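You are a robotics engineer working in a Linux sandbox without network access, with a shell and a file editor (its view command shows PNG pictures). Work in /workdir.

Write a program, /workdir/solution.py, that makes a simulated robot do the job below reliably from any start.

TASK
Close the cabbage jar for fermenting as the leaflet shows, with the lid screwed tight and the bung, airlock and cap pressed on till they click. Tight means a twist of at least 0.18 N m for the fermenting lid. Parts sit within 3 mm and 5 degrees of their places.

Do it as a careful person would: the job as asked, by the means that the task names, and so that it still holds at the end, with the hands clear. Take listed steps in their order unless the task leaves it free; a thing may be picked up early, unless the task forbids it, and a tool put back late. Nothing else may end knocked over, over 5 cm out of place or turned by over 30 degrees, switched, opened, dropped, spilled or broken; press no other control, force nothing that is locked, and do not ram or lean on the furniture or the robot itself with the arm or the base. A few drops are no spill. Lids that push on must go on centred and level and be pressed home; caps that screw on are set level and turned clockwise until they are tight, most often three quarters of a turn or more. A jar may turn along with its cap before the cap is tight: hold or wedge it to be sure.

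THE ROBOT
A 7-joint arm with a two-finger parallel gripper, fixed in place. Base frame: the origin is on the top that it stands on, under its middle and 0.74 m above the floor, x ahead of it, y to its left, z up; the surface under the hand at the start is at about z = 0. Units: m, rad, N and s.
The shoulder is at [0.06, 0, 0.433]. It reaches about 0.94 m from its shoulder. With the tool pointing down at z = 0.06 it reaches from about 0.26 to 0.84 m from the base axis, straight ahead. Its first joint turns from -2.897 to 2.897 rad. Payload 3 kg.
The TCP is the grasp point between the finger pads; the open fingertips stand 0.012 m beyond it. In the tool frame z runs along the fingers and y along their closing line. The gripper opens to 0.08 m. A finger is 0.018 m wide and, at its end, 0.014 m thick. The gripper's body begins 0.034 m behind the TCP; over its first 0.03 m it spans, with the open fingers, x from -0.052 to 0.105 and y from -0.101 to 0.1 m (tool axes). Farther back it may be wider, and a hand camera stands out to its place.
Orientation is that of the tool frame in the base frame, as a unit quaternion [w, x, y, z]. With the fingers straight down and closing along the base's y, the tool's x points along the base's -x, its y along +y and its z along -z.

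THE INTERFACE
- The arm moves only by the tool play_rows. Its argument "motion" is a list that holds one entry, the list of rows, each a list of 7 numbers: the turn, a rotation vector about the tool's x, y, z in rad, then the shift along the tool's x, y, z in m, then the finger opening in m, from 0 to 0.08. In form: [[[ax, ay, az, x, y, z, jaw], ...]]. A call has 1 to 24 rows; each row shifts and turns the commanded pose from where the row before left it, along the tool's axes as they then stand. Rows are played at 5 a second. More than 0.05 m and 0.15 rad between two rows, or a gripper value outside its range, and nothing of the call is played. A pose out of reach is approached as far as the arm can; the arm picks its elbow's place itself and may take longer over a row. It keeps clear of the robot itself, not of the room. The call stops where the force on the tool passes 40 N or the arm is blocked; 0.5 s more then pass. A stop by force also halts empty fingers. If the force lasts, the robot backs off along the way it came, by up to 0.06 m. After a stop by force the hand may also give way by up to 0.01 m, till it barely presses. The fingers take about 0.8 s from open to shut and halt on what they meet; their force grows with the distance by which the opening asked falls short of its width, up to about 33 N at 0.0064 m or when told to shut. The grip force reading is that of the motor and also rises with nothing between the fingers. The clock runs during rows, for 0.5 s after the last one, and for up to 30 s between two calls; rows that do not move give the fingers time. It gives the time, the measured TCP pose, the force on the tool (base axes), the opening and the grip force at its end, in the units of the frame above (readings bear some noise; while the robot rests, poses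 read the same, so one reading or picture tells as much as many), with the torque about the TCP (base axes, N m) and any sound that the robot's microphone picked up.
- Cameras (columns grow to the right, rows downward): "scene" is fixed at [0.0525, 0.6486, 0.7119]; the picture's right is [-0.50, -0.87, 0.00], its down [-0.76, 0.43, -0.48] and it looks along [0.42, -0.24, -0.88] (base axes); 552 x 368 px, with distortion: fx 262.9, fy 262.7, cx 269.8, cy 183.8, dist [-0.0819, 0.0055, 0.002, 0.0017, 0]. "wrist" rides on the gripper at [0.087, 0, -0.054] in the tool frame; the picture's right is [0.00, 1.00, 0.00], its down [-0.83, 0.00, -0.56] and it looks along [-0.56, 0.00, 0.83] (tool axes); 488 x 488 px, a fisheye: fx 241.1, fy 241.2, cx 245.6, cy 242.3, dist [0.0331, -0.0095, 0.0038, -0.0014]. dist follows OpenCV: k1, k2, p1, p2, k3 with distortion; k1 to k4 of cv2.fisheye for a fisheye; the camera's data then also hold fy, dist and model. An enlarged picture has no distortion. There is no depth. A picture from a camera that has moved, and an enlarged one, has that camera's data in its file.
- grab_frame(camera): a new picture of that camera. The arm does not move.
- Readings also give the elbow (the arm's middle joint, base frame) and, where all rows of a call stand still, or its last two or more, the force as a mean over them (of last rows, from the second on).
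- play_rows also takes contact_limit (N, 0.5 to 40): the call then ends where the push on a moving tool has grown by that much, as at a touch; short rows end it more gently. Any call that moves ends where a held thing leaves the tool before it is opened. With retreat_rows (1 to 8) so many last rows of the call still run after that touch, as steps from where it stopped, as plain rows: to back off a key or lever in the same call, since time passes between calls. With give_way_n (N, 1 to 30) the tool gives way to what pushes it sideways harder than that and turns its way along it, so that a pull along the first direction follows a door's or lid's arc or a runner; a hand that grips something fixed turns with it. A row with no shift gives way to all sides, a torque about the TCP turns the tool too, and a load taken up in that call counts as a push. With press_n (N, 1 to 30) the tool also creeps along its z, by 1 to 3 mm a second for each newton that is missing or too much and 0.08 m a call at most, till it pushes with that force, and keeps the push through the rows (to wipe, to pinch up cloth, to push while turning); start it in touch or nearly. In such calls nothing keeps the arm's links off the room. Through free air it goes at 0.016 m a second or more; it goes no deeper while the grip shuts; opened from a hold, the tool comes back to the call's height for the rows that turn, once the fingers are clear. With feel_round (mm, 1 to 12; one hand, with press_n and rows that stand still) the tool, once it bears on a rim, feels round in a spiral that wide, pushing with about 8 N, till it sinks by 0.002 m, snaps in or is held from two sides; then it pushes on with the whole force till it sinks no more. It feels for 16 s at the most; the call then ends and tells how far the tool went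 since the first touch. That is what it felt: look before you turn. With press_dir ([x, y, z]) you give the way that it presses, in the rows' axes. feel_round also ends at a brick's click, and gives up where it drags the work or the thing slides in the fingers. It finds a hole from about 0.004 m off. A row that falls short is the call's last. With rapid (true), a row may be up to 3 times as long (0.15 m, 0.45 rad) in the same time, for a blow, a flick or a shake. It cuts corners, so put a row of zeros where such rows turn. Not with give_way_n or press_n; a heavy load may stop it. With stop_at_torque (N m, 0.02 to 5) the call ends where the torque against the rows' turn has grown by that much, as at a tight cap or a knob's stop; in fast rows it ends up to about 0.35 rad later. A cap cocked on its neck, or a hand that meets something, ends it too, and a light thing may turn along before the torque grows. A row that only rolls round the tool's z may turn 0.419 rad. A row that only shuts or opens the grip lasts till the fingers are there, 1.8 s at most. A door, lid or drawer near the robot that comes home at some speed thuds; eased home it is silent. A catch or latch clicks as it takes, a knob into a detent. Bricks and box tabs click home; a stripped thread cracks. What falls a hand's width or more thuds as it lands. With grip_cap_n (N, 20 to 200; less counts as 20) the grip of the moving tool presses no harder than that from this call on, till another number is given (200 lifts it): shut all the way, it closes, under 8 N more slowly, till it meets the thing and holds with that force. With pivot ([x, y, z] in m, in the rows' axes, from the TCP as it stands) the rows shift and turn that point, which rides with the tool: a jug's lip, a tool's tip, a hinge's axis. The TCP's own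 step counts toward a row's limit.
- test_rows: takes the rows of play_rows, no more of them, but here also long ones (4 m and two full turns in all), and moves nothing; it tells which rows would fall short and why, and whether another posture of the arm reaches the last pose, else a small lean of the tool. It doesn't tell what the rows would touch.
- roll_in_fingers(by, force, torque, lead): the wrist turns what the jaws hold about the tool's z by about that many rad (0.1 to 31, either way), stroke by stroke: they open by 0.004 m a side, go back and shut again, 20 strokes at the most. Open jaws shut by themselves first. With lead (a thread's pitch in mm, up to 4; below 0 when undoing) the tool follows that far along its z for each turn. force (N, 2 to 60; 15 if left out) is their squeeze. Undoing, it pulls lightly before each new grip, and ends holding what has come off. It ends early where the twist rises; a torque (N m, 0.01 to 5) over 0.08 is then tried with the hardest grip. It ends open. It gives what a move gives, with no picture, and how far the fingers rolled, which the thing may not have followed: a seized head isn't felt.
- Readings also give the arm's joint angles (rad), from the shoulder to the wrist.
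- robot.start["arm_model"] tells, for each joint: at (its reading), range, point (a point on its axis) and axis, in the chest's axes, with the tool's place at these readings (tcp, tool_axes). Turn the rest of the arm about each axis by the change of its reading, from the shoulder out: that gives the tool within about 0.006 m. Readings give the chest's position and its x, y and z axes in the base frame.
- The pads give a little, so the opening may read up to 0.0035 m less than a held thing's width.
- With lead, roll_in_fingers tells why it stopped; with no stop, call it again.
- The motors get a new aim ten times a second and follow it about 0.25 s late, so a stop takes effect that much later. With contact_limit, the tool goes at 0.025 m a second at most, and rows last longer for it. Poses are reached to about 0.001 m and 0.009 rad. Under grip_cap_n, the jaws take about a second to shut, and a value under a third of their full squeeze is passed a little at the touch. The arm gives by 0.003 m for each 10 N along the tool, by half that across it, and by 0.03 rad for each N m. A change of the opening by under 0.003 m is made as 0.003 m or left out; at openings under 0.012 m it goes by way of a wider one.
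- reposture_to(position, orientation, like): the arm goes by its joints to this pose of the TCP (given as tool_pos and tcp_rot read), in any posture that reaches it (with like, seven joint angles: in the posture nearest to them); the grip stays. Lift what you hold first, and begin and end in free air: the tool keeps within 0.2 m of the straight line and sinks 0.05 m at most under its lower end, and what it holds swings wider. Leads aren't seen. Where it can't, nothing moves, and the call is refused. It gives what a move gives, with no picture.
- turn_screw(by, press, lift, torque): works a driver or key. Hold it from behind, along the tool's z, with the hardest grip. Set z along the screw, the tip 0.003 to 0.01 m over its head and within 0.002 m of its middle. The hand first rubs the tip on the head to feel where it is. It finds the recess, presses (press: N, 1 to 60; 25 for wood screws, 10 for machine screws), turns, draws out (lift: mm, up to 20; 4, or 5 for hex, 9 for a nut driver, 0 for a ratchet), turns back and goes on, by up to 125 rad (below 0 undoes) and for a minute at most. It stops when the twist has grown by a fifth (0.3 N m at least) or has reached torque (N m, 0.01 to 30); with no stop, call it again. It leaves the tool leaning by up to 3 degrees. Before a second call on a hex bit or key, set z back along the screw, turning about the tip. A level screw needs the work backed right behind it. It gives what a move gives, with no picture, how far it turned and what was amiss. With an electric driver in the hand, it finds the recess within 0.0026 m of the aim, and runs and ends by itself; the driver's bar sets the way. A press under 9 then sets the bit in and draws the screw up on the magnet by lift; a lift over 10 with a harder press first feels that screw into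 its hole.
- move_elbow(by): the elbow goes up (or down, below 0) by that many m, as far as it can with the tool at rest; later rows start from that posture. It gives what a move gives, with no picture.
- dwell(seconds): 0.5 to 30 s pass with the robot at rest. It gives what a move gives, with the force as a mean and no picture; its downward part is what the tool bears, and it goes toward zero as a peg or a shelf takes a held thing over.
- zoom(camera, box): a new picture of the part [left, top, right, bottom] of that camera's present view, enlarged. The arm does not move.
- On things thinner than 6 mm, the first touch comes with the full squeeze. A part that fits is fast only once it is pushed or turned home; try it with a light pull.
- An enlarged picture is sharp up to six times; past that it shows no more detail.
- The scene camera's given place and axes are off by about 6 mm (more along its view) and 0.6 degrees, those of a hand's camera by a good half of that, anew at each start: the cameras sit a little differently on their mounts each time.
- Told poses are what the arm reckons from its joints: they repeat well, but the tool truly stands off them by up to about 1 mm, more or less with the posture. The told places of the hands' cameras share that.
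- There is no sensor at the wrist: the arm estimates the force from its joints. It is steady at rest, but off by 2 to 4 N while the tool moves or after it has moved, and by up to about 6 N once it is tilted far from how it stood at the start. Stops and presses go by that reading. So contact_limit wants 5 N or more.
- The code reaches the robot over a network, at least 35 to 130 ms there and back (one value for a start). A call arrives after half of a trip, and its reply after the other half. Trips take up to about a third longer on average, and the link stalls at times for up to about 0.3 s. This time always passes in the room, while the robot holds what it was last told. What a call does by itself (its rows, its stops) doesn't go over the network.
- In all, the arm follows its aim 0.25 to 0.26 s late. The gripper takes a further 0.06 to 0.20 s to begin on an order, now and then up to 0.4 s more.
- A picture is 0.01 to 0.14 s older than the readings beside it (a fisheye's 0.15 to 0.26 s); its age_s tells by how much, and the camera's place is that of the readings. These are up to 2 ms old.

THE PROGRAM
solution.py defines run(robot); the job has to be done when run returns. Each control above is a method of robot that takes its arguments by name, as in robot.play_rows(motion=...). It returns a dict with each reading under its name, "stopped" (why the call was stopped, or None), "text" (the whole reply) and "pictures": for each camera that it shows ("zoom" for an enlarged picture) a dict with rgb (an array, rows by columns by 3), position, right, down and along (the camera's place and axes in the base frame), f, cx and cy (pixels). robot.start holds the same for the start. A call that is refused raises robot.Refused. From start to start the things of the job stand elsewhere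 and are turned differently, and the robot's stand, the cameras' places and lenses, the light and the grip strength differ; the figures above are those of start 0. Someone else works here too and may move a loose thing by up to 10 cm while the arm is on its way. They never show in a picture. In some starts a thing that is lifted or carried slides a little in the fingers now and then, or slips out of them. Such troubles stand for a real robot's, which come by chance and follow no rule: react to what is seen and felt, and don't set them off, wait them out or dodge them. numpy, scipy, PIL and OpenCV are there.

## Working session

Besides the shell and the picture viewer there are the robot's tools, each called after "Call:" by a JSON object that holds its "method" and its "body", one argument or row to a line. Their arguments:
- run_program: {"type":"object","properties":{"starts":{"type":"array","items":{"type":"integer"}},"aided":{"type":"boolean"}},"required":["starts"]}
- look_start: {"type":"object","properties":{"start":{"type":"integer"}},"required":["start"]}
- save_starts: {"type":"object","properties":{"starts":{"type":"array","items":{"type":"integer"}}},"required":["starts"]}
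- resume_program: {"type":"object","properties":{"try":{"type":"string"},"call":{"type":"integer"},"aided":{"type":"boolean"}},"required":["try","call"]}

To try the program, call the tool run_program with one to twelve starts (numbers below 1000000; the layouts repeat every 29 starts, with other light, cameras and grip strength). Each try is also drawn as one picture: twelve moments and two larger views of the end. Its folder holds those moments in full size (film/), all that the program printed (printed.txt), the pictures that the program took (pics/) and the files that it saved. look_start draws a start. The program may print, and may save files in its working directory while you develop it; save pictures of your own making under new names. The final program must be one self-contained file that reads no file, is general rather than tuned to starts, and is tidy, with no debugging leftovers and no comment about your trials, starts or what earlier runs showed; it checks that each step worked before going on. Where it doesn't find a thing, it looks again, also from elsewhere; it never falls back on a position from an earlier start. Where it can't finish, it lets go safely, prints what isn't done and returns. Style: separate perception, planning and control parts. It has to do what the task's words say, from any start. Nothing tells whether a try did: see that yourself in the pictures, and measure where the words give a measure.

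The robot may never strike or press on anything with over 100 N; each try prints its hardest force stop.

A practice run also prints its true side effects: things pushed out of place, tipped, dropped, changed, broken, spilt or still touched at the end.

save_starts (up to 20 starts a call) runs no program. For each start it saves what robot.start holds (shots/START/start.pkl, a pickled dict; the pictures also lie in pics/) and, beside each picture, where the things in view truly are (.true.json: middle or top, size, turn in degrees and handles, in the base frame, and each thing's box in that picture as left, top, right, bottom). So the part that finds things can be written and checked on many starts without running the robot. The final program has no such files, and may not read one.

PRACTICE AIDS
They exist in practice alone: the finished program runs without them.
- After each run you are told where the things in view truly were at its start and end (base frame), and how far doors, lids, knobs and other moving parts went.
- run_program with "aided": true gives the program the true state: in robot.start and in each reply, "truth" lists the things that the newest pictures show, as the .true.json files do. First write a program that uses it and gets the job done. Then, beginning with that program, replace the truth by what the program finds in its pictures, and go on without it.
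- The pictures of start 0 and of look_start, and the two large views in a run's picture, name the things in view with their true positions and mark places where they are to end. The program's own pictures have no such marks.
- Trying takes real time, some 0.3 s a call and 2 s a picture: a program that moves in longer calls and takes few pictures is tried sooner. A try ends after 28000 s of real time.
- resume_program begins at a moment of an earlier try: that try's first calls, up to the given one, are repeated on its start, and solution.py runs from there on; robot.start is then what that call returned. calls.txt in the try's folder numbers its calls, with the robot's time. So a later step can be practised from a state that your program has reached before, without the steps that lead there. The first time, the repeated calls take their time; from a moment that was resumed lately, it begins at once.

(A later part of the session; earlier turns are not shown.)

```bash
cd /workdir && cat src/50_job.py
```

```text
@dataclass
class Load:
    """What the fingers hold."""
    part: Part
    hold: Pose      # the tool's pose in the part's frame
    origin: Route   # by which it was taken
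    width: float    # the opening as it read when the grip was taken


class Handler:
    """Moves the hand about, finds loose parts, picks them up and puts them down."""

    def __init__(self, robot):
        self.arm, self.world = Arm(robot), World()
        self.eyes = Eyes(self.arm)
        self.planner = Planner(Kinematics(robot.start), self.world)
        self.route = None
        self.load = None

    def enter(self, routes):
        """Goes over to the first route that the robot confirms, and returns that route."""
        refused = []
        for route in routes:
            traits = np.r_[route.path[-1], route.twist]
            if all(abs(traits - other).max() > 0.25 for other in refused):
                if self.cross_to(route):
                    return route
                refused.append(traits)
                if len(refused) == 10:
                    break
        raise NoWay("the hand finds no clear way")

    def cross_to(self, route):
        """Goes from the present route to the upper stretch of another. A load goes no higher than it has to.
        Returns whether the hand got there, and can follow the rest of the route."""
        points, stations = hand_points(round(self.arm.opening, 2)), (-1, -1)
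        if self.load:
            points = np.r_[points, load_points(self.load.part, self.load.hold)]
            stations = self.planner.crossing(self.route, route, points) if self.route else stations
        note("route", route, stations)
        self.leave(stations[0])
        hops = self.planner.transit(self.arm.joints, route.path[stations[1]], points)
        if not hops or not all(self.arm.jump(*hop) for hop in hops):
            return False
        return not route.lead.any() or self.arm.can_follow(route.stations()[stations[1] - 1::-1])

    def descend(self, route):
        self.route = route
        if not self.load:
            self.arm.jaw = route.opening
        self.arm.move(route.near + 0.15 * route.rise)
        self.arm.move(route.near, step=0.012)

    def lift(self):
        """Goes back up the last stretch of the present route. A part that sticks on the jar is left there."""
        here, route, load = self.arm.pose, self.route, self.load
        below_near = route.near.p[2] - here.p[2]
        if load and here.p[2] > 0.1 and below_near > 0.006:
            self.arm.move(here + 0.006 * Z, step=0.002)
            if self.arm.pull > 9:
                self.arm.move(here, step=0.002)
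                self.let_go(route.opening)
                raise Trouble(f"the {load.part.name} sticks on the jar")
        if below_near > 0.002:
            self.arm.move(here + route.lead * below_near / route.lead[2], step=0.015)

    def leave(self, station=-1):
        """Goes back up the present route, from wherever on it the hand is, to its top or another station."""
        if self.route:
            self.lift()
            self.arm.move(Pose(self.route.stations()[station].p, self.arm.pose.R))
            self.route = None

    def wanted(self):
        return [part for part in PARTS
                if part not in self.world.fitted and not (self.load and self.load.part is part)]

    def look_from(self, routes):
        """A wide view from the best of some outlooks, as a list; empty if none can be reached."""
        try:
            self.enter(routes)
        except NoWay:
            return []
        return [self.eyes.wide()]

    def seek(self, part):
        """The pose of a loose part; if that is not known, looks from more and more places."""
        azimuth = bearing(self.world.last_seen.get(part, self.world.holder).p - self.planner.kinematics.foot)
        outlooks = [(0, 0.42, False), (0, 0.42, True), (0.5, 0.6, False), (-0.5, 0.6, False)]
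        outlooks += [(swing, 0.42, inward) for swing in (0.7, -0.7, 1.4, -1.4, -2.1) for inward in (True, False)]
        views = []
        for swing, radius, inward in outlooks:
            if part not in self.world.loose:
                views = views[-1:] + self.look_from(self.planner.over_table(azimuth + swing, radius, inward))
                self.world.study(views, self.wanted())
        if part not in self.world.loose:
            raise Trouble(f"the {part.name} is nowhere to be seen")
        return self.world.loose[part]

    def take(self, part):
        """Picks a part up. Returns False if the hand finds no clear way to it."""
        for _ in range(6):
            pose = self.seek(part)
            routes = itertools.chain(self.planner.to_part(part, pose), self.planner.to_cornered(part, pose))
            try:
                route = self.enter(routes)
            except NoWay:
                return False
            if self.world.study([self.eyes.wide()], self.wanted()):
                continue
            self.descend(route)
            seen = self.world.look_again(self.eyes.close(part.middle(pose), part.shape.size / 2 + 0.03), part)
            if seen:
                hold = pose.inverse() @ route.goal
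                shift, angle = route.goal.gap(seen @ hold)
                note("correction", shift, angle, route.gap)
                if shift + 0.1 * angle < min(0.008, 0.001 + route.gap / 2):
                    self.route = replace(route, goal=seen @ hold)
                    self.close_on(part, seen)
                    del self.world.loose[part]
                    self.lift()
                    return True
        raise Trouble(f"the {part.name} is never where it was last seen")

    def close_on(self, part, pose):
        """Goes down the last stretch of the present route and shuts the fingers on a part."""
        route = self.route
        self.arm.move(route.goal + 0.6 * route.lead, step=0.012)
        if any(self.arm.feel(route.goal + share * route.lead, 9) for share in (0.15, 0)):
            raise Trouble(f"the hand touched something on its way to the {part.name}")
        self.arm.grip(part.squeeze)
        note("gripped", part.name, self.arm.opening, self.arm.reading["grasp_force"], self.arm.pose.p - route.goal.p)
        least = 0.001 if part.shows_skirt(pose) else part.width - (0.007 if part is BUNG else 0.0045)
        if not least < self.arm.opening < route.opening - 0.003:
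            raise Trouble(f"the fingers shut to {1000 * self.arm.opening:.0f} mm, which is not the {part.name}")
        self.load = Load(part, pose.inverse() @ route.goal @ Pose(-Y * route.aside), route, self.arm.opening)

    def see_hold(self, gripped=True):
        """How the part sits between the fingers now, or None if it does not show there."""
        part, hold = self.load.part, self.load.hold
        view = self.eyes.close(part.middle(self.arm.pose @ hold.inverse()), part.shape.size / 2 + 0.025)
        return find_in_hand(view, part, hold, gripped)

    def check_hold(self):
        hold = self.see_hold()
        if hold is None:
            raise Trouble(f"the {self.load.part.name} does not show between the fingers")
        self.load.hold = hold

    def still_holds(self):
        """A slip that the robot told of is checked by eye: a lightly held part can set off a false alarm."""
        return (self.load and self.arm.opening > self.load.width - 0.002
                and (not self.arm.slipped or self.see_hold()))

    def let_go(self, opening):
        self.arm.grip(opening)
        self.load = None

    def turn_over(self):
        """Swings an upturned part round on the spot, if its grip and the room allow. Returns whether it did."""
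        part, hold = self.load.part, self.load.hold
        way = turns_over(part, hold) and self.planner.turning_over(part, hold, self.arm.joints, self.load.origin.opening)
        if not way or not self.arm.can_follow(way[0][1::2] + way[1].stations()):
            return False
        note("turning over", way[1])
        self.arm.sweep(way[0])
        self.route = way[1]
        return True

    def put_down(self):
        """Sets the held part down where it is easy to take again, or else where it came from."""
        load = self.load
        if not self.turn_over():
            try:
                self.descend(self.enter(self.planner.to_table(load.part, load.hold, load.origin.opening)))
            except NoWay:
                self.descend(self.enter([load.origin]))
        route = self.route
        if not self.arm.feel(route.goal + 0.004 * Z, 6):
            self.arm.feel(route.goal + 0.0005 * -Z, 6, step=0.001)
        rest = settled(load.part, route.goal @ load.hold.inverse())
        self.world.loose[load.part] = self.world.last_seen[load.part] = rest
        self.let_go(route.opening)
        self.leave()


# ======================================================================================
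# The job
# ======================================================================================

class Job(Handler):
    """Builds the jar up part by part."""

    ATTEMPTS = 10
    NUDGES = [0.00055 * np.sqrt(k) * heading(2.4 * k) for k in range(10)]

    def survey(self):
        """Finds the jar, sets the hand camera right on its holder, and looks over the table."""
        foot, views = self.planner.kinematics.foot, [self.eyes.first["wrist"]]
        fit = find_holder(views[0]) or find_holder(self.eyes.first["scene"])
        azimuth = bearing(self.arm.pose.p - foot)
        for stop in sorted(np.arange(-2.1, 2.2, 0.6), key=lambda angle: abs(angle - azimuth)):
            if not fit:
                fit = best([find_holder(view) for view in self.look_from(self.planner.over_table(stop, 0.42))], 0)
        if not fit:
            raise Trouble("the jar is nowhere to be seen")
        self.world.holder = fit.pose
        azimuth = bearing(fit.pose.p - foot)
        for swing, radius in ((0.9, 0.42), (0.4, 0.55), (-1.5, 0.38), (-0.85, 0.42), (-0.2, 0.42)):
            views += self.look_from(self.planner.over_table(azimuth + swing, radius))
        fit = best([find_holder(view) for view in views[-2:]], 0) or fit
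        self.world.holder = fit.pose
        for _ in range(2):
            close = self.jar_views((1, 0, -1), self.world.holder.p + 0.04 * Z, 0.13)
            holder = calibrate(self.world.holder, close, views)
            if holder:
                self.world.holder = holder
                self.world.see_neck(close[::2])
                note("holder", holder, self.eyes.cameras["wrist"].error)
                self.world.study(views, PARTS)
                return
        raise Trouble("the views of the jar's holder do not agree")

    def jar_views(self, sides, point, radius):
        views = []
        for side in sides:
            self.enter(self.planner.over_jar(side))
            views.append(self.eyes.close(point, radius))
        return views

    def fetch(self, part):
        """Picks a part up in a grip that fits the jar. If other parts hem it in, they are moved away first."""
        for _ in range(8):
            if self.take(part):
                if self.load.origin.direct:
                    return
            elif not any(self.take(other) for other in self.world.neighbours(part)):
                self.world.forget(part)
                raise NoWay("the hand finds no clear way to it")
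            self.put_down()
        raise Trouble(f"there is no grip on the {part.name} that fits the jar")

    def insert(self, part):
        """Lowers the held part on to its seat; where it sticks, tries again a little to the side.
        The bung goes in more easily at some turns than at others, so it is also turned between tries."""
        try:
            route = self.enter(self.planner.to_jar(part, self.load.hold))
        except NoWay:
            self.planner.rule_out(part, self.load.hold)
            raise
        seated = route.goal @ self.load.hold.inverse()
        self.descend(route)
        self.arm.clicked = False
        for nudge, swing in zip(self.NUDGES, itertools.cycle((0.0, np.pi / 4 * (part is BUNG)))):
            self.check_hold()
            self.route = replace(route, goal=(seated + nudge) @ self.load.hold)
            if self.lower(part, seated.turned(Z * swing) + nudge):
                self.world.fitted[part] = seated
                return
            self.lift()
        raise Trouble(f"the {part.name} does not go on")

    def lower(self, part, pose):
        """Brings the held part down to a pose, slowly enough not to jolt the jar. Returns whether it got there.

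        The bung first finds its hole in the soft grip, and is then gripped hard and pressed in.
        """
        hold, above = self.load.hold, part.mouth - pose.p[2]
        goal = pose @ hold
        self.arm.move(goal + Z * (above + 0.011))
        if self.arm.pose.gap(goal)[1] < 0.012:
            goal = Pose(pose.p, self.arm.pose.R @ hold.R.T) @ hold
        for gap in (0.008, 0.005, 0.0025):
            self.arm.move(goal + Z * (above + gap))
        note("at mouth", (self.arm.pose.p - goal.p) * 1000, (self.arm.pose @ hold.inverse()).lean)

        def arrived():
            note("lowered", (self.arm.pose.p - goal.p) * 1000, self.arm.reading["wrist_force"], self.arm.clicked)
            return self.arm.clicked or self.arm.pose.p[2] - goal.p[2] < part.play

        if part is BUNG:
            self.arm.feel(goal + Z * (above - 0.003), 10, step=0.0005)
            self.push_bung(goal.p[2] + 0.0008)
            return arrived()
        for _ in range(2):
            self.arm.feel(goal, 6, step=0.001)
            if arrived():
                if part in (DISC, WEIGHT):
                    self.arm.settle(goal.at_height(self.arm.pose.p[2]))
                return True
        return False

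    def take_fitted(self, part):
        """Takes a new grip from above on a part that is on the jar."""
        pose = self.world.fitted[part]
        self.descend(self.enter(self.planner.to_fitted(part, pose)))
        self.close_on(part, pose)

    def turned(self):
        """How far the hand has turned clockwise from the goal of its route."""
        middle = self.route.twist / 2
        return middle + wrap(bearing(self.route.goal.R[:, 0]) - bearing(self.arm.pose.R[:, 0]) - middle)

    def arc(self, angle, step, rise=0.0, pitch=0.0):
        """Poses about the held part's axis, from the present turn of the hand to the given one.
        They begin higher by rise, and sink by pitch for each full turn."""
        start, goal = self.turned(), self.route.goal.at_height(self.arm.pose.p[2] + rise)
        return [goal.turned(-Z * stop, (goal @ self.load.hold.inverse()).p) + Z * pitch * (start - stop) / (2 * np.pi)
                for stop in np.linspace(start, angle, 2 + int(abs(angle - start) / step))[1:]]

    def even_hold(self):
        """The present hold, as it would be had the part not slid in the fingers."""
        return Pose(Z * grip_height(self.load.part, slant_of(self.load.hold)), self.load.hold.R)

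    def grip_again(self, squeeze):
        """Opens the fingers, turns back to where the twist began, and shuts them evenly on the part."""
        load = self.load
        self.arm.grip(load.part.width + 0.016)
        self.arm.sweep(self.arc(0.0, 0.14, rise=0.003))
        seen = self.see_hold(gripped=False)
        if seen is None:
            raise Trouble(f"the {load.part.name} does not show on the jar")
        load.hold = self.even_hold()
        self.route.goal = Pose(self.arm.pose @ seen.inverse().p, self.route.goal.R @ load.hold.R.T) @ load.hold
        self.arm.settle(self.route.goal)
        note("settled", self.route.goal.local(self.arm.pose.p) * 1000)
        self.arm.grip(squeeze)
        note("gripped again", self.route.goal.local(self.arm.pose.p) * 1000, self.arm.opening, self.arm.reading["grasp_force"], self.arm.reading["wrist_force"])
        if abs(self.arm.opening - load.part.width) > 0.0045:
            raise Trouble(f"the fingers missed the {load.part.name}")

    def screw_tight(self):
        """Turns the lid until the torque stops it, and stops it again as soon as it is turned on."""
        was_hard, stopped, total = False, "", 0.0
        while total < 16:
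            slid = self.load.hold.gap(self.even_hold())[0] > 0.0025
            if slid or self.turned() > self.route.twist - 0.2 or (stopped and not was_hard):
                self.grip_again(LID.squeeze)
            start, (step, torque) = self.turned(), (0.04, 0.5) if was_hard else (0.1, 0.4)
            rise = np.clip(-(self.arm.pull + 3) * self.arm.GIVE / 2, -0.001, 0.001)
            end = min(start + 23.5 * step, self.route.twist)
            stopped = self.arm.twist(self.arc(end, step, rise, THREAD_PITCH), torque)
            angle, height = self.turned() - start, (self.arm.pose @ self.load.hold.inverse()).p[2] - LID.seat
            note("twist", angle, stopped[:40], height * 1000, self.arm.reading["torque"], self.arm.reading["wrist_force"], self.arm.opening)
            if "torque" in stopped and was_hard and angle < 0.35:
                if height > 0.003:
                    raise Trouble("the lid jams before it is down")
                return
            was_hard, total = "torque" in stopped, total + max(angle, 0.3)
        raise Trouble("the lid turns without getting tight")

    def press(self, forces, floor=0.0):
        """Presses with each force in turn, until there is a click, the hand is down at floor, or it skids aside."""
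        start = self.arm.pose.p
        for force in forces:
            self.arm.press(force)
            note("pressed", force, (self.arm.pose.p - self.route.goal.p) * 1000, self.arm.reading["wrist_force"], self.arm.clicked)
            if self.arm.clicked or self.arm.pose.p[2] < floor or norm(flat(self.arm.pose.p - start)) > 0.0025:
                break
        self.arm.ease_off()
        note("eased", (self.arm.pose.p - self.route.goal.p) * 1000, self.arm.reading["wrist_force"])

    def push_bung(self, floor=0.0):
        """Grips the bung hard and slides it down its hole, with too little force to jolt the jar."""
        self.arm.grip(0.0)
        if not self.arm.clicked:
            self.press((10, 15, 20, 20), floor)

    def press_home(self, part):
        if part is BUNG and not self.arm.clicked:
            self.turn_to_click(part)
        if not self.arm.clicked:
            self.press((10, 15, 20, 25, 30))
        if not self.arm.clicked:
            raise Trouble(f"the {part.name} does not click")

    def loosen(self, squeeze):
        """Eases the grip without letting go, and centres the twist on the part as it stands."""
        self.arm.grip(squeeze)
        self.check_hold()
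        foot = self.load.hold.inverse().p
        self.route.goal += flat(self.arm.pose @ foot - self.route.goal @ foot)

    def turn_to_click(self, part):
        """Turns a part in its seat. The grip is light, so that its snap does not jolt what lies in the jar."""
        for take_hold in (self.loosen, self.grip_again, self.grip_again):
            take_hold(part.width - 0.0018)
            note("light", self.arm.opening, self.arm.reading["grasp_force"], self.arm.reading["wrist_force"], self.arm.clicked)
            start, end = self.turned(), self.route.twist
            for angle in np.linspace(start, end, 2 + int(abs(end - start) / 0.21))[1:]:
                if not self.arm.clicked:
                    self.arm.sweep(self.arc(angle, 0.11))
                    note("turned", angle, (self.arm.pose.p - self.route.goal.p) * 1000, self.arm.reading["wrist_force"], self.arm.reading["grasp_force"], self.arm.clicked)
            if self.arm.clicked:
                return
        self.grip_again(0.0)

    def inspect(self, part):
        """Looks at the jar from two sides, and notes whether and where it carries the part."""
        self.world.fitted.pop(part, None)
        seat = self.world.seat(part)
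        views = self.jar_views((1, -1), part.middle(seat), part.shape.size / 2 + 0.035)
        if part in (DISC, WEIGHT):
            self.world.see_neck(views)
        pose = find_on_jar(views, part, seat)
        if pose:
            self.world.fitted[part] = pose.at_height(max(pose.p[2], part.seat))

    def set_right(self, part):
        """Takes hold of a part that is on the jar already, and brings it to its seat if it is not there."""
        pose, seat, centred = self.world.fitted[part], self.world.seat(part), self.world.centred(part)
        self.take_fitted(part)
        if part in (DISC, WEIGHT) and pose.p[2] < seat.p[2] + part.play:
            self.arm.settle(self.route.goal + flat(seat.p - pose.p))
        elif not centred:
            del self.world.fitted[part]
            self.insert(part)
        elif part is BUNG:
            self.push_bung()

    def put_on(self, part):
        """One attempt at a step of the leaflet."""
        if part in self.world.fitted:
            self.set_right(part)
        else:
            self.fetch(part)
            self.insert(part)
            if part is AIRLOCK and not self.arm.clicked:
                self.let_go(part.width + part.ease)
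                self.take_fitted(part)
        if part is LID:
            self.screw_tight()
        elif part in SNAP_FITS:
            self.press_home(part)
        self.let_go(part.width + part.ease)
        self.inspect(part)
        if not self.is_home(part):
            raise Trouble(f"the {part.name} does not sit right on the jar")

    def is_home(self, part):
        return part in self.world.fitted and (self.arm.clicked if part in SNAP_FITS else self.world.seated(part))

    def clear_hand(self):
        """Gets the hand empty and up after a mishap."""
        part = self.load and self.load.part
        if part not in self.world.fitted and self.still_holds():
            self.put_down()
            self.world.study([self.eyes.wide()], [part])
        else:
            if part:
                self.world.last_seen[part] = Pose(self.arm.pose.p)
            self.let_go(max(self.arm.jaw, self.route.opening if self.route else 0.08))
            self.leave()

    def recover(self, part):
        """Notes where a mishap came, clears the hand, and finds out if the part is on the jar."""
        at_jar = norm(flat(self.arm.pose.p - self.world.holder.p)) < 0.1
        if self.route:
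            self.planner.mishaps.append(self.route.goal)
        self.clear_hand()
        if at_jar and part not in self.world.loose:
            self.inspect(part)

    def complete(self, part):
        self.arm.clicked = False
        for attempt in range(self.ATTEMPTS):
            try:
                if attempt:
                    self.recover(part)
                if part is LID or not self.is_home(part):
                    self.put_on(part)
                return
            except Trouble as trouble:
                print(f"{part.name}: {trouble}")
        raise Trouble(f"the {part.name} could not be put on")

    def give_up(self):
        """Leaves the hand empty and clear of everything, as far as that can be done."""
        for _ in range(2):
            try:
                self.clear_hand()
                return
            except Trouble as trouble:
                print(f"While letting go: {trouble}")


def run(robot):
    job, todo = Job(robot), list(PARTS)
    try:
        job.survey()
        while todo:
            note("=====", todo[0].name)
            job.complete(todo[0])
            todo.pop(0)
        print("The jar is closed.")
    except Trouble as trouble:
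        print(f"Stopped: {trouble}. Not done: {', '.join(part.name for part in todo)}.")
        job.give_up()
```

```bash
cd /workdir && cat src/30_kin.py src/40_arm.py
```

```text
# ======================================================================================
# Planning
# ======================================================================================

class Kinematics:
    """Forward and inverse kinematics from the arm model, for many postures at once."""

    JOINT_MARGIN = 0.06
    EXTRA_BEND = 0.13  # of the elbow; the arm makes up for this much by swinging the elbow out

    def __init__(self, start):
        model = start["arm_model"]
        chest = Pose(start["chest position"], np.transpose(start["chest axes"]))
        self.rest = np.array(model["at"])
        self.low, self.high = np.transpose(model["range"])
        self.high[3] += self.EXTRA_BEND
        self.points = chest @ np.array(model["point"])
        self.axes = unit(np.array(model["axis"]) @ chest.R.T)
        tool_axes = Rotation.from_matrix(np.transpose(model["tool_axes"])).as_matrix()
        self.tool = chest @ Pose(model["tcp"], tool_axes)
        self.cross = np.array([np.cross(np.eye(3), axis) for axis in self.axes])
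        self.foot = flat(self.points[0])

    def chain(self, q):
        """Joint places (n, 7, 3), joint axes (n, 7, 3), TCP places and tool axes."""
        q = np.atleast_2d(q)
        R = np.broadcast_to(np.eye(3), (len(q), 3, 3))
        shift = np.zeros((len(q), 3))
        places, axes = [], []
        for j, K in enumerate(self.cross):
            place = shift + R @ self.points[j]
            places.append(place)
            axes.append(R @ self.axes[j])
            angle = (q[:, j] - self.rest[j])[:, None, None]
            R = R @ (np.eye(3) + np.sin(angle) * K + (1 - np.cos(angle)) * (K @ K))
            shift = place - R @ self.points[j]
        return np.stack(places, 1), np.stack(axes, 1), shift + R @ self.tool.p, R @ self.tool.R

    def pose(self, q):
        _, _, p, R = self.chain(q)
        return Pose(p[0], R[0])

    def solve(self, p, R, seed, rounds=40):
        """Postures near the seeds that reach the poses (p, R), and which of them do."""
        low, high = self.low + self.JOINT_MARGIN, self.high - self.JOINT_MARGIN
        q = np.clip(np.atleast_2d(seed), low, high)
        p, R = np.broadcast_to(p, (len(q), 3)), np.broadcast_to(R, (len(q), 3, 3))
        reached = np.zeros(len(q), bool)
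        for _ in range(rounds):
            todo = np.flatnonzero(~reached)
            if not len(todo):
                break
            places, axes, tcp, tool = self.chain(q[todo])
            error = np.c_[p[todo] - tcp, 0.3 * turn_vector(R[todo] @ tool.transpose(0, 2, 1))]
            reached[todo] = norm(error) < 3e-4
            columns = np.concatenate([np.cross(axes, tcp[:, None] - places), 0.3 * axes], 2)
            for _ in range(2):
                normal = columns.transpose(0, 2, 1) @ columns + 2e-4 * np.eye(6)
                step = (columns @ np.linalg.solve(normal, error[..., None]))[..., 0]
                stuck = ((q[todo] <= low) & (step < 0)) | ((q[todo] >= high) & (step > 0))
                if not stuck.any():
                    break
                columns = columns * ~stuck[..., None]
            step *= np.minimum(1, 0.4 / np.maximum(abs(step).max(1), 1e-9))[:, None]
            q[todo] = np.clip(q[todo] + step, low, high)
        return q, reached

    def follow(self, chains, seeds):
        """Solves equally long chains of poses without a jump. Gives the postures for each chain that works out."""
        places = np.array([[pose.p for pose in poses] for poses in chains])
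        axes = np.array([[pose.R for pose in poses] for poses in chains])
        postures, alive, q = np.zeros((*places.shape[:2], 7)), np.arange(len(chains)), seeds
        for k in range(places.shape[1]):
            solved, reached = self.solve(places[alive, k], axes[alive, k], q, 25 if k else 40)
            reached &= (abs(solved - q).max(1) < 0.8) | (k == 0)
            alive, q = alive[reached], solved[reached]
            postures[alive, k] = q
        return {i: postures[i] for i in alive}

    def seeds(self, p, R, swivel, flip):
        """Elbow-up postures from which to solve for the poses; swivel leans the elbow, flip rolls the forearm."""
        p, R = np.atleast_2d(p), np.reshape(R, (-1, 3, 3))
        wrist = p - WRIST * R[:, :, 2] - self.foot
        reach = norm(flat(wrist))
        q = np.zeros((len(p), 7))
        q[:, 0] = bearing(wrist) - swivel
        q[:, 1] = np.interp(reach, (0.2, 0.5, 0.8), (-0.3, 0.4, 1.1))
        q[:, 2] = swivel
        q[:, 3] = np.interp(reach, (0.2, 0.5, 0.8), (2.8, 2.1, 0.8))
        q[:, 4] = flip
        q[:, 5] = np.where(flip, 0.3, np.interp(reach, (0.2, 0.5, 0.8), (0.3, 0.7, 1.2)))
        left = self.chain(q)[3].transpose(0, 2, 1) @ R
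        roll = np.arctan2(left[:, 1, 0] - left[:, 0, 1], left[:, 0, 0] + left[:, 1, 1])
        middle = (self.low[6] + self.high[6]) / 2
        q[:, 6] = middle + wrap(roll - middle)
        return q

    def unfolded(self, q, swing):
        """A posture with the hand high and pointing down, to the side where a given posture has the wrist."""
        azimuth = np.clip(bearing(self.chain(q)[0][0, 4] - self.foot) + swing, self.low[0], self.high[0])
        return np.array([azimuth, -0.1, 0.0, 2.2, 0.0, 1.04, q[6]])

    @staticmethod
    def facing_forward(path):
        """The same arm shapes with the shoulder turned half round, if it ends facing backwards."""
        if abs(path[-1, 2]) < np.pi / 2:
            return path
        twin = path * (1, -1, 1, 1, 1, 1, 1)
        twin[:, [0, 2]] -= np.pi * np.sign(path[-1, [0, 2]])
        return twin

    def overbent(self, path):
        """Whether the arm has to swing its elbow out somewhere on a path."""
        return path[:, 3].max() > self.high[3] - self.EXTRA_BEND - 0.02

    def winds_up(self, path):
        """Whether the elbow has to swing out while the upper arm passes the upright; the shoulder then spins."""
        return self.overbent(path) and path[:, 1].max() > -0.12

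    def drifted(self, path):
        """The postures that the arm may drift into on a path. An elbow that is off the middle keeps to its side."""
        if not self.overbent(path):
            return path
        _, _, p, R = self.chain(path)
        swivels = (np.sign(path[0, 2]),) if abs(path[:, 2]).min() > 0.3 else (1, -1)
        return np.concatenate([self.solve(p, R, path + (swivel - path[:, 2:3]) * (-1, 0, 1, 0, 0, 0, 0))[0]
                               for swivel in swivels])

    def slack(self, q):
        """How far the nearest joint is from its limit."""
        return np.minimum(q - self.low, self.high - q).min(-1)


# ======================================================================================
# Control
# ======================================================================================

class Arm:
    """The robot's motion calls, in terms of poses. Every move starts from the measured pose."""

    GIVE = 0.0003  # of the arm along the tool, for each newton

    def __init__(self, robot):
        self.robot, self.reading = robot, robot.start
        self.jaw = 0.08          # the opening that the rows ask for
        self.clicked = False     # a snap was heard, and no pop after it
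        self.slipped = False     # since the last grip, the robot has told of a thing leaving the fingers
        self.at_rest = True
        self.lag = np.zeros(3)   # how far the last short move ended from its goal
        self.trim = Pose()       # from the reading to the pose that the latest picture gave

    @property
    def _told(self):
        quaternion = np.roll(self.reading["tcp_rot"], -1)
        return Pose(self.reading["tool_pos"], Rotation.from_quat(quaternion).as_matrix())

    @property
    def pose(self):
        return self._told @ self.trim

    def align(self, pose):
        """Takes a better value for the present pose."""
        self.trim = self._told.inverse() @ pose

    @property
    def joints(self):
        return np.array(self.reading["joint angles"])

    @property
    def opening(self):
        return self.reading["opening"]

    @property
    def pull(self):
        """The downward force on the tool."""
        return -self.reading["wrist_force"][2]

    def call(self, name, **arguments):
        try:
            return getattr(self.robot, name)(**arguments)
        except self.robot.Refused as refusal:
            note("refused", name, str(refusal))
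            raise NoWay(f"the robot refused {name} ({refusal})") from None

    def _read(self, reply, watch_load=True):
        self.reading, self.at_rest, self.lag = reply, False, np.zeros(3)
        for sound in re.findall("snap|click|pop", str(reply.get("heard"))):
            self.clicked = sound != "pop"
        if watch_load and "left the tool" in (reply["stopped"] or ""):
            self.slipped = True
            raise Trouble("it slipped out of the fingers")
        return reply["stopped"]

    def _row(self, start, end):
        return [*turn_vector(start.R.T @ end.R).tolist(), *start.local(end.p).tolist(), float(self.jaw)]

    def _rows_through(self, poses):
        return [self._row(*pair) for pair in zip([self.pose] + poses, poses)]

    def _rows(self, goal, step):
        start = self.pose + -self.lag / 2
        shift, angle = start.gap(goal)
        shares = np.linspace(0, 1, 2 + int(max(shift / step, angle / 0.14)))
        poses = [start.towards(goal, share) for share in shares]
        return [self._row(*pair) for pair in zip(poses, poses[1:])]

    def _still(self, count):
        return [self._row(Pose(), Pose())] * count

    def _play(self, rows, **options):
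        """Plays rows; returns why they were stopped, if they were."""
        for first in range(0, len(rows), 24):
            stopped = self._read(self.call("play_rows", motion=[rows[first:first + 24]], **options))
            if stopped:
                return stopped
        return None

    def rest(self):
        if not self.at_rest:
            self._read(self.call("dwell", seconds=0.5))
            self.at_rest = True

    def can_follow(self, poses):
        return "every row is in reach" in self.call("test_rows", motion=[self._rows_through(poses)])["text"]

    def jump(self, pose, posture):
        """Goes by the joints, through free air. Returns False if the robot finds no way."""
        quaternion = np.roll(Rotation.from_matrix(pose.R).as_quat(), 1)
        try:
            stopped = self._read(self.call(
                "reposture_to", position=pose.p.tolist(), orientation=quaternion.tolist(), like=posture.tolist()))
        except NoWay:
            return False
        if stopped:
            raise Trouble(f"the arm stopped on its way ({stopped})")
        return True

    def move(self, goal, step=0.03):
        short = self.pose.gap(goal)[0] < 0.005
        stopped = self._play(self._rows(goal, step))
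        if stopped or self.pose.gap(goal)[0] > 0.01:
            raise Trouble(f"the hand did not get where it was sent ({stopped or 'out of reach'})")
        self.lag = (self.pose.p - goal.p) * short

    def settle(self, goal):
        """Moves, and corrects what a press or the friction of the joints leaves over."""
        for _ in range(6):
            self.move(goal)
            if self.pose.gap(goal)[0] < 0.0005:
                return

    def feel(self, goal, limit, step=0.01):
        """Moves slowly until the goal or a touch. Returns whether it was stopped."""
        return bool(self._play(self._rows(goal, step), contact_limit=limit))

    def grip(self, opening):
        """Opens or shuts the fingers. A soft thing that gives in the grip is not a slip."""
        self.jaw, self.slipped = opening, False
        for _ in range(2):
            if not self._read(self.call("play_rows", motion=[self._still(1)]), watch_load=False):
                return

    def press(self, force):
        self._play(self._still(8), press_n=force, press_dir=(-self.pose.R[2]).tolist())

    def ease_off(self):
        """Lets a press fade, and takes back the depth by which the arm's aim still lies under the tool."""
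        self.press(4)
        self._play([self._row(self.pose, self.pose + Z * max(0.0, -self.pull) * self.GIVE)])

    def twist(self, poses, torque):
        """Goes through poses until the torque grows by so much. Returns why it was stopped; empty if it was not."""
        return self._play(self._rows_through(poses), stop_at_torque=torque) or ""

    def sweep(self, poses):
        if self._play(self._rows_through(poses)):
            raise Trouble("the hand touched something as it turned")


class Eyes:
    """Takes pictures and wraps them as views."""

    def __init__(self, arm):
        self.arm = arm
        self.cameras = {"wrist": Camera(), "scene": Camera()}
        self.first = {name: self._wide_view(name, arm.reading["pictures"][name]) for name in self.cameras}

    def _view(self, name, picture):
        body = HAND_SCREEN if name == "wrist" else HAND_BODY
        hand = [solid.moved(self.arm.pose) for solid in body + fingers(self.arm.opening)]
        view = View(picture, self.cameras[name], hand)
        if name == "wrist":
            self.arm.align(view.tool)
        return view

    def _wide_view(self, name, picture):
        view = self._view(name, picture)
        view.learn_wood()
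        return view

    def wide(self):
        """The whole view from the hand."""
        self.arm.rest()
        return self._wide_view("wrist", self.arm.call("grab_frame", camera="wrist")["pictures"]["wrist"])

    def close(self, point, radius):
        """An enlarged view from the hand of everything within radius of a point."""
        self.arm.rest()
        lens = copy.copy(self.first["wrist"])
        lens.told = self.arm.pose @ CAMERA
        half = np.clip(radius / lens.pixel_size(point), lens.size[0] / 12, lens.size[0] / 3)
        middle = np.clip(lens.project(point), half, lens.size - half)
        box = np.r_[middle - half, middle + half].round().astype(int).tolist()
        return self._view("wrist", self.arm.call("zoom", camera="wrist", box=box)["pictures"]["zoom"])
```

```bash
cd /workdir && cat src/21_find.py
```

```text
def best(fits, least):
    """The fit with the highest score, if that is at least the given one."""
    return max((fit for fit in fits if fit.score >= least), key=lambda fit: fit.score, default=None)


def find_holder(view):
    """The jar's holder, sought around every patch of shredded cabbage."""
    fits = []
    for place, _ in blobs(view, KRAUT, 0.08, 0.008, wood_around=0):
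        for yaw in np.arange(4) * np.pi / 8:
            guess = Pose(flat(place), turn(Z * yaw))
            fits.append(match([view], HOLDER, guess, on_table(0.012, 0.15), screens=GLASS.at(guess)))
    return best([fit for fit in fits if fit.share > 0.25], 0.42)


def sighting(view, shape, guess, spread, **options):
    """A shape's outline, the pixels where the view shows it, and their weights; or None."""
    fit = match([view], shape, guess, spread, **options)
    if fit.edges < 0.5:
        return None
    outline = Outline(view, shape, fit.pose, options.get("screens", ()))
    offset, contrast = view.find_edges(outline.pixels, outline.normals, 2)
    return outline, outline.pixels + offset[:, None] * outline.normals, np.clip(contrast / 8, 0, 1)


def calibrate(holder, holder_views, open_hand_views):
    """Fits the hand camera's mounting error and the holder's pose together, to the holder from
    different sides and to the finger pads. Returns the holder's pose, or None if they disagree."""
    far = [sighting(view, HOLDER, holder, (0.006, 0.006, 0.004, 0.015, 0.015, 0.03), screens=GLASS.at(holder))
           for view in holder_views]
    near = [sighting(view.unscreened(), OPEN_PADS, view.tool, (0.003, 0.003, 0.005, 0.01, 0.01, 0.01), axes=view.told.R)
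            for view in open_hand_views]
    far, near = list(filter(None, far)), list(filter(None, near))
    if len(far) < 2 or not near:
        return None
    spread = np.r_[0.003, 0.003, 0.005, [0.006] * 3, 0.02, 0.02, 0.001, 0.1]

    def holder_at(state):
        return holder.turned(Z * state[9]) + state[6:9]

    def misses(state, sightings):
        return np.concatenate([
            ((outline.view.project(pose @ outline.points, state[:6]) - seen) * outline.normals).sum(1) * weight
            for outline, seen, weight in sightings
            for pose in [holder_at(state) if sightings is far else outline.view.tool]])

    state = least_squares(lambda s: np.r_[misses(s * spread, far), misses(s * spread, near), 0.5 * s],
                          np.zeros(10), loss="soft_l1", f_scale=0.5).x * spread
    note("calibrated", len(far), len(near), [np.median(abs(misses(state, group))) for group in (far, near)])
    if max(np.median(abs(misses(state, group))) for group in (far, near)) > 0.8:
        return None
    holder_views[0].camera.error = state[:6]
    return holder_at(state)


def is_round(lean):
    """Whether a part at this lean looks the same from all sides."""
    return np.sin(lean) < 0.3


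def seeker(view, part, pose, spread, screens):
    """A matcher for a part that has slid on the table by about spread."""
    yaw_spread = 0 if is_round(pose.lean) else min(0.3, 60 * spread)
    return Matcher([view], part.shape, pose, on_table(spread, yaw_spread), pivot=part.middle(pose), screens=screens)


def follow(view, part, pose, spread, screens=()):
    """Finds a part on the table again, within about spread of where it was."""
    return seeker(view, part, pose, spread, screens).search().refine().result()


def patch_height(part, lean):
    """How high over the table the middle of a resting part's patch of colour lies."""
    height = part.middle(part.resting(np.zeros(3), lean))[2]
    return min(height, 0.017) if is_round(lean) else height


def fit_rests(view, part, place, level, rests, screens, yaw=0.0):
    """Fits of a part that shows at a place, for each of the given ways of resting on a top at that level."""
    fits = []
    for lean, _ in rests:
        rise = patch_height(part, lean)
        spot = view.eye + (place - view.eye) * (level + rise - view.eye[2]) / (place[2] - view.eye[2]) - Z * rise
        yaws = (0.0,) if is_round(lean) else yaw + np.arange(8) * np.pi / 4
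        seekers = [seeker(view, part, part.resting(spot, lean, angle), 0.2 * part.radius + 0.004, screens).search()
                   for angle in yaws]
        fits += [matcher.refine().result() for matcher in sorted(seekers, key=lambda matcher: -matcher.merit)[:3]]
    return fits


def rated(view, part, pose, screens):
    """How well a part fits at a pose, allowing for small errors in the camera's place."""
    slack = (0.001, 0.001, 0.001, 0.015, 0.015, 0.015)
    fit = Matcher([view], part.shape, pose, slack, pivot=part.middle(pose), screens=screens).refine().result()
    return replace(fit, pose=pose)


def fit_propped(view, part, guesses, screens):
    """The fit of a part that leans on something, from guesses in its ordinary rests; or None."""
    fits = []
    for pose in guesses:
        for spread in (0.2, 0.1):
            fit = match([view], part.shape, pose, [spread * part.radius] * 3 + [spread] * 3,
                        pivot=part.middle(pose), screens=screens)
            pose = fit.pose
        fits.append(fit)
    note("propped", part.name, *[(_fmt(fit), _fmt(fit.pose)) for fit in fits])
    return best([fit for fit in fits if fit.edges > 0.65 and -0.004 < part.spot(fit.pose)[2] < 0.035], 0.55)


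def find_part(view, part, rests, screens, level):
    """Every place where the view seems to show the part: on the table, or on a top at a higher level."""
    area = 0.0022 if part is AIRLOCK else np.pi * (part.radius ** 2 - 0.6 * part.offset ** 2)
    rise = patch_height(part, rests[0][0])
    fits = [best(fit_rests(view, part, place, level, rests, screens, yaw), 0.45)
            for place, yaw in blobs(view, part.shape.colour, level + rise, area, wood_around=0.0 if level else 0.3)
            if view.shows(place, screens) and (not level or distance(screens, place - Z * (rise + 0.001)) < 0)]
    return [fit for fit in fits if fit and fit.share > 0.4]


def right_face(view, pose):
    """The seal's pose, turned over if need be: only its foot shows a dark groove between two bright rims."""
    facing = unit(view.eye - SEAL.middle(pose)) @ pose.axis
    rings = pose @ (Z * SEAL.height * (facing > 0)
                    + mm(35.2, 38.7, 42.2)[:, None, None] * heading(np.arange(60) * np.pi / 30))
    inner, middle, outer = sample(view.tint[..., 0] + view.tint[..., 2], view.project(rings))
    darker = ((inner + outer) / 2 - middle)[view.shows(rings[1])]
    note("groove", np.median(darker), facing)
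    if abs(facing) < 0.35 or (np.mean(darker > 0.25) > 0.5) == (facing < 0):
        return pose
    return SEAL.resting(SEAL.spot(pose), np.pi - pose.lean, bearing(-pose.axis) * (not is_round(pose.lean)))


def find_block(view):
    """The drying block, sought around every small dark spot that could be one of its holes."""
    fits = []
    for place, _ in blobs(view, SHADOW, 0.022, 0.00015):
        for yaw in np.arange(16) * np.pi / 8:
            guess = Pose(flat(place) + 0.035 * heading(yaw), turn(Z * yaw))
            fits.append(Matcher([view], BLOCK, guess, on_table(0.001, 0.12), pivot=place).search())
    fits = sorted(fits, key=lambda matcher: -matcher.merit)[:3]
    fits = [matcher.refine().result() for matcher in fits]
    return next((fit.pose for fit in fits if fit.share > 0.6 and fit.edges > 0.9), None)


class TableTop:
    """A plan of the places where some view showed bare wood."""

    CELL, HALF = 0.01, 110

    def __init__(self):
        ticks = np.arange(-self.HALF, self.HALF + 1) * self.CELL
        self.cells = np.stack([*np.meshgrid(ticks, ticks), np.zeros((len(ticks),) * 2)], -1)
        self.wood = np.zeros(self.cells.shape[:2], np.float32)

    def add(self, view):
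        self.wood = np.maximum(self.wood, sample(view.likeness(WOOD, 1), view.project(self.cells)))

    def _read(self, plan, points):
        return sample(plan, points[..., :2] / self.CELL + self.HALF)

    def bare(self, points):
        return self._read(self.wood, points)

    def room(self, points):
        """The distance from each point to the nearest place that was not seen bare."""
        return self._read(np.float32(ndimage.distance_transform_edt(self.wood > 0.4) * self.CELL), points)

    def edge(self, place, way):
        """A pose on the edge of the table that lies roughly this way from a place; x points outwards."""
        cells, marks = self.cells[self.wood > 0.5] - place, np.arange(0, 0.4, self.CELL)
        yaws = bearing(way) + np.linspace(-0.6, 0.6, 61)
        counts = np.array([np.histogram(cells @ heading(yaw), marks)[0] for yaw in yaws], float)
        drops = ndimage.correlate1d(counts, (1, 1, 1, -1, -1, -1), mode="nearest")
        i, j = np.unravel_index(drops.argmax(), drops.shape)
        return Pose(place + marks[j] * heading(yaws[i]), turn(Z * yaws[i]))

    def doubt_reader(self):
        """A function that gives 1 for low points over wide patches that were not seen bare."""
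        covered = ndimage.binary_opening(self.wood < 0.4, np.ones((8, 8)))
        plan = ndimage.binary_dilation(covered, iterations=3).astype(np.float32)
        return lambda points: self._read(plan, points) * (points[..., 2] < 0.16)


def find_leaflet(views, table):
    """The leaflet: paper colour on its face, no wood under it, and wood around its foot."""
    across, up = np.meshgrid(np.linspace(-0.19, 0.19, 7), np.linspace(0.05, 0.95, 4))
    face = np.stack([across, 0.0965 * (up - 1), 0.265 * up], -1).reshape(-1, 3)
    ends = [(side * 0.23, y, 0) for side in (-1, 1) for y in (-0.08, -0.04, 0, 0.04)]
    apron = np.r_[[(x, -0.115, 0) for x in across[0]], ends]

    def score(states):
        axes = turn(states[:, 2:] * Z).transpose(0, 2, 1)
        on_face, around = (points @ axes + flat(states)[:, None] for points in (face, apron))
        paper, count = 0, 8
        for view in views:
            pixels = view.project(on_face)
            paper = paper + sample(view.likeness(LEAFLET.colour, 2) - view.likeness(WOOD, 2), pixels).sum(1)
            count = count + view.contains(pixels).sum(1)
        return 0.5 * paper / count + table.bare(around).mean(1) - table.bare(flat(on_face)).mean(1)

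    random = np.random.default_rng(0)
    states = random.uniform((-0.9, -0.9, -np.pi), (0.9, 0.9, np.pi), (150000, 3))
    foot, front = flat(states), 0.13 * heading(states[:, 2] - np.pi / 2)
    states = states[(table.bare(foot + front) > 0.5) & (table.bare(foot + 0.5 * front) < 0.5)]
    for step in 0.03 * 0.6 ** np.arange(6):
        if not len(states):
            return None
        states = states[np.argsort(-score(states))[:20]]
        jitter = random.normal(size=(40 * len(states), 3)) * (step, step, 4 * step)
        states = np.r_[states, np.repeat(states, 40, 0) + jitter]
    state = states[score(states).argmax()]
    guess = Pose(flat(state), turn(Z * state[2]))
    fits = [match([view], LEAFLET, guess, on_table(0.008, 0.03)) for view in views]
    fit = best([fit for fit in fits if fit.share > 0.4], 0.35)
    return fit.pose if fit else guess if score(state[None])[0] > 0.7 else None


def find_clutter(view, table, shape):
    """The bowl by its level rim, or the head of cabbage by a rim that faces the eye."""
    radius, _, height = shape.lines[0][0][0]
    face = turned_shape([(-1, 0, 1000 * radius)], [(1000 * radius, 0)], shape.colour)
    places = table.cells[::2, ::2][ndimage.maximum_filter(table.wood, 11)[::2, ::2] > 0.5] + Z * height
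    sight = unit(view.eye - places)
    axes = turn(unit(np.cross(Z, sight)) * np.arccos(sight[:, 2:]) * (shape is CABBAGE))
    ring = face.lines[0][0][::3] @ axes.transpose(0, 2, 1)
    score = sum(weight * sample(view.likeness(shape.colour, 1), view.project(places[:, None] + size * ring)).mean(1)
                for size, weight in ((0.4, 1), (0.85, 1), (1.2, -1)))
    score *= view.shows(places) & (sight[:, 2] > 0.45)
    fits = [match([view], face, Pose(places[i], axes[i]), on_table(0.015)) for i in np.argsort(-score)[:2]]
    return best([fit for fit in fits if fit.share > 0.6 and fit.edges > 0.55], 0.47)


def find_in_hand(view, part, hold, gripped):
    """The tool's pose in the frame of the part between its fingers, or None if the part is gone.
    The bung shrinks in the grip, which must not be taken for distance."""
    tool, sway, squashed = view.tool, 0.04 if part.offset else 0.01, gripped and part is BUNG
    spread = (0.0003 if squashed else 0.003, 0.0005 if gripped else 0.002, 0.003, sway, 0.08, sway)
    fits = {scale: match([view], part.shape.narrowed(scale), tool @ hold.inverse(), spread, axes=tool.R, pivot=tool.p)
            for scale in ((1.0, 0.96, 0.92) if squashed else (1.0,))}
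    fit = fits[max(fits, key=lambda scale: fits[scale].edges + scale / 2)]
    note("in hand", part.name, fit, "shift", (tool.local(fit.pose.p) - hold.inverse().p) * 1000, "turn", np.degrees(turn_vector(tool.R.T @ fit.pose.R @ hold.R)))
    return fit.pose.inverse() @ tool if fit.edges > 0.45 else None


def find_on_jar(views, part, seat):
    """The pose of a part at or somewhat above its seat, from views from different sides."""
    spread = (0.0012, 0.0012, 0.0012, 0.02, 0.02, 0)
    fit = match(views, part.shape, seat, spread)
    note("on jar", part.name, fit, seat.inverse() @ fit.pose)
    if fit.score < 0.6:
        rises = np.arange(0.006, part.mouth - part.seat + 0.006, 0.006)
        fit = best([match(views, part.shape, seat + Z * rise, (0.0036, 0.0036, 0.0036, sway, sway, 0))
                    for rise in rises for sway in (0.06, 0.25)], fit.score + 0.08) or fit
        note("on jar, wider", part.name, fit, seat.inverse() @ fit.pose)
    return fit.pose if fit.edges > 0.4 and fit.colour > 0.15 else None


class World:
    """What is known about the things on the table."""

    def __init__(self):
        self.holder = self.neck = self.leaflet = self.block = self.wall = None
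        self.clutter = {}  # the fit from the nearest view, for the bowl and the cabbage
        self.loose, self.last_seen, self.fitted = {}, {}, {}
        self.mistakes = {part: [] for part in PARTS}  # poses at which a part was thought to be, in vain
        self.table = TableTop()

    def fixtures(self):
        placed = [(LEAFLET, self.leaflet), (BLOCK, self.block), (HOLDER, self.holder), (WALL, self.wall)]
        placed += [(shape, Pose(flat(fit.pose.p))) for shape, fit in self.clutter.items()]
        return STAND + [solid for shape, pose in placed if pose for solid in shape.at(pose)]

    def jar(self):
        stack = [solid for part, pose in self.fitted.items() for solid in part.shape.at(pose)]
        return GLASS.at(self.holder) + stack if self.holder else []

    def obstacles(self, but=None):
        return self.fixtures() + [solid for part, pose in self.loose.items() if part is not but
                                  for solid in part.shape.at(pose)]

    def screens(self):
        return self.fixtures() + self.jar()

    def levels(self):
        """The heights of the tops that a falling part can land on."""
        lid = [LID.seat + solid.pose.p[2] + solid.half[2] for solid in LID.shape.solids[1::2]]
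        return [0.0, 0.022, 0.03, 0.1] + lid * (LID in self.fitted)

    def forget(self, part):
        if part in self.loose:
            self.mistakes[part].append(self.loose.pop(part))

    def neighbours(self, part):
        """The other loose parts that lie within a hand's breadth of a part, nearest first."""
        place = part.middle(self.loose[part])
        gaps = {other: distance(other.shape.at(pose), place) for other, pose in self.loose.items() if other is not part}
        return sorted((other for other in gaps if gaps[other] < 0.14), key=gaps.get)

    def seat(self, part):
        """Where the part belongs: upright, on the axis of the part that carries it."""
        below = self.fitted.get(part.base)
        place = below @ (Z * part.base.height) if below else self.neck.p
        return Pose(place).at_height(part.seat)

    def see_neck(self, views):
        """Measures the jar's own axis; the jar has some play in its holder."""
        guess = Pose(flat(self.holder.p))
        fit = match(views, NECK, guess, (0.001, 0.001, 0.0005, 0, 0, 0))
        note("neck", fit, guess.inverse() @ fit.pose)
        self.neck = fit.pose if fit.edges > 0.35 else self.neck or guess

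    def centred(self, part):
        """Whether a part on the jar stands upright on its axis, at most its play too high."""
        pose, seat = self.fitted[part], self.seat(part)
        return norm(flat(pose.p - seat.p)) < part.slack and pose.lean < 0.06 and pose.p[2] - seat.p[2] < part.play

    def seated(self, part):
        return self.centred(part) and self.fitted[part].p[2] < part.seat + 0.0025

    def study(self, views, wanted):
        """Takes in wide views: drops what is no longer in its place, and seeks what is missing.
        Returns whether any part or obstacle turned out to be elsewhere."""
        before = [*self.loose.values(), *(fit.pose for fit in self.clutter.values())]
        for view in views:
            self.table.add(view)
            self._verify(view)
        self._seek_fixtures(views)
        for part in wanted:
            rests, levels = (part.rests, self.levels()) if part in self.last_seen else (part.rests[:1], [0.0])
            pose = self.loose.get(part) or self._locate(views, part, rests, levels)
            if pose:
                self.loose[part] = self.last_seen[part] = pose
        return before != [*self.loose.values(), *(fit.pose for fit in self.clutter.values())]

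    def _seek_fixtures(self, views):
        self.leaflet = self.leaflet or find_leaflet(views, self.table)
        if self.leaflet:
            place, across = self.leaflet.p, self.leaflet.R[:, 1]
            self.wall = self.table.edge(place, across * np.sign(across @ (place - self.holder.p)))
        for view in views:
            self.block = self.block or find_block(view)
            for shape in (BOWL, CABBAGE):
                fit, known = find_clutter(view, self.table, shape), self.clutter.get(shape)
                if fit and (not known or fit.pixel < 0.8 * known.pixel):
                    note("clutter", shape is CABBAGE, fit, fit.pose)
                    self.clutter[shape] = fit

    def _locate(self, views, part, rests, levels):
        """The pose where the views best agree that the part rests, or None."""
        def same(a, b):
            return norm(a.p - b.p) < 0.02 and abs(a.lean - b.lean) < 0.1

        screens, others, places = self.screens(), self.obstacles(but=part), []
        fits = [fit for view in views for level in levels for fit in find_part(view, part, rests, screens, level)]
        for fit in sorted(fits, key=lambda fit: fit.pixel):
            if distance(others, part.middle(fit.pose)) > 0 and not any(same(fit.pose, other.pose) for other in places):
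                places.append(fit)
        for fit in places:
            seen = [fit] + [follow(view, part, fit.pose, 0.006, screens) for view in views
                            if view.shows(part.middle(fit.pose), screens)]
            fit.edges, fit.colour = np.average([(other.edges, other.colour) for other in seen], 0,
                                               [other.share / other.pixel for other in seen])
            fit.edges -= 0.2 * sum(same(fit.pose, mistake) for mistake in self.mistakes[part])
        fit = best(places, 0.48)
        note("located", part.name, fit, fit and fit.pose, len(places))
        return fit and fit.pose

    def _verify(self, view):
        for part, pose in list(self.loose.items()):
            screens = self.obstacles(but=part) + self.jar()
            if view.pixel_size(pose.p) < 0.0026 and Outline(view, part.shape, pose, screens).share > 0.8:
                fit = follow(view, part, pose, 0.003, screens)
                if fit.score < 0.35:
                    note("gone", part.name, fit)
                    self.forget(part)

    def look_again(self, view, part):
        """The exact pose of a loose part from a close view, or None if it is no longer there."""
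        pose, screens = self.loose[part], self.screens()
        same = follow(view, part, pose, 0.005, screens)
        spot = part.spot(same.pose)
        others = fit_rests(view, part, spot + Z * patch_height(part, pose.lean), spot[2], part.rests, screens)
        same, *others = (rated(view, part, fit.pose, screens) for fit in [same] + others)
        note("close look", part.name, same, *["%.1f" % fit.pose.lean + _fmt(fit) for fit in others if fit.score > 0.5])
        fit = best(others, same.score + 0.03) or same
        if fit.edges < 0.6:
            ranked = sorted([same] + others, key=lambda other: -other.score)
            fit = fit_propped(view, part, [other.pose for other in ranked[:4] if other.score > 0.15], screens)
        if not fit:
            return self.forget(part)
        self.loose[part] = right_face(view, fit.pose) if part is SEAL else fit.pose
        return self.loose[part]
```

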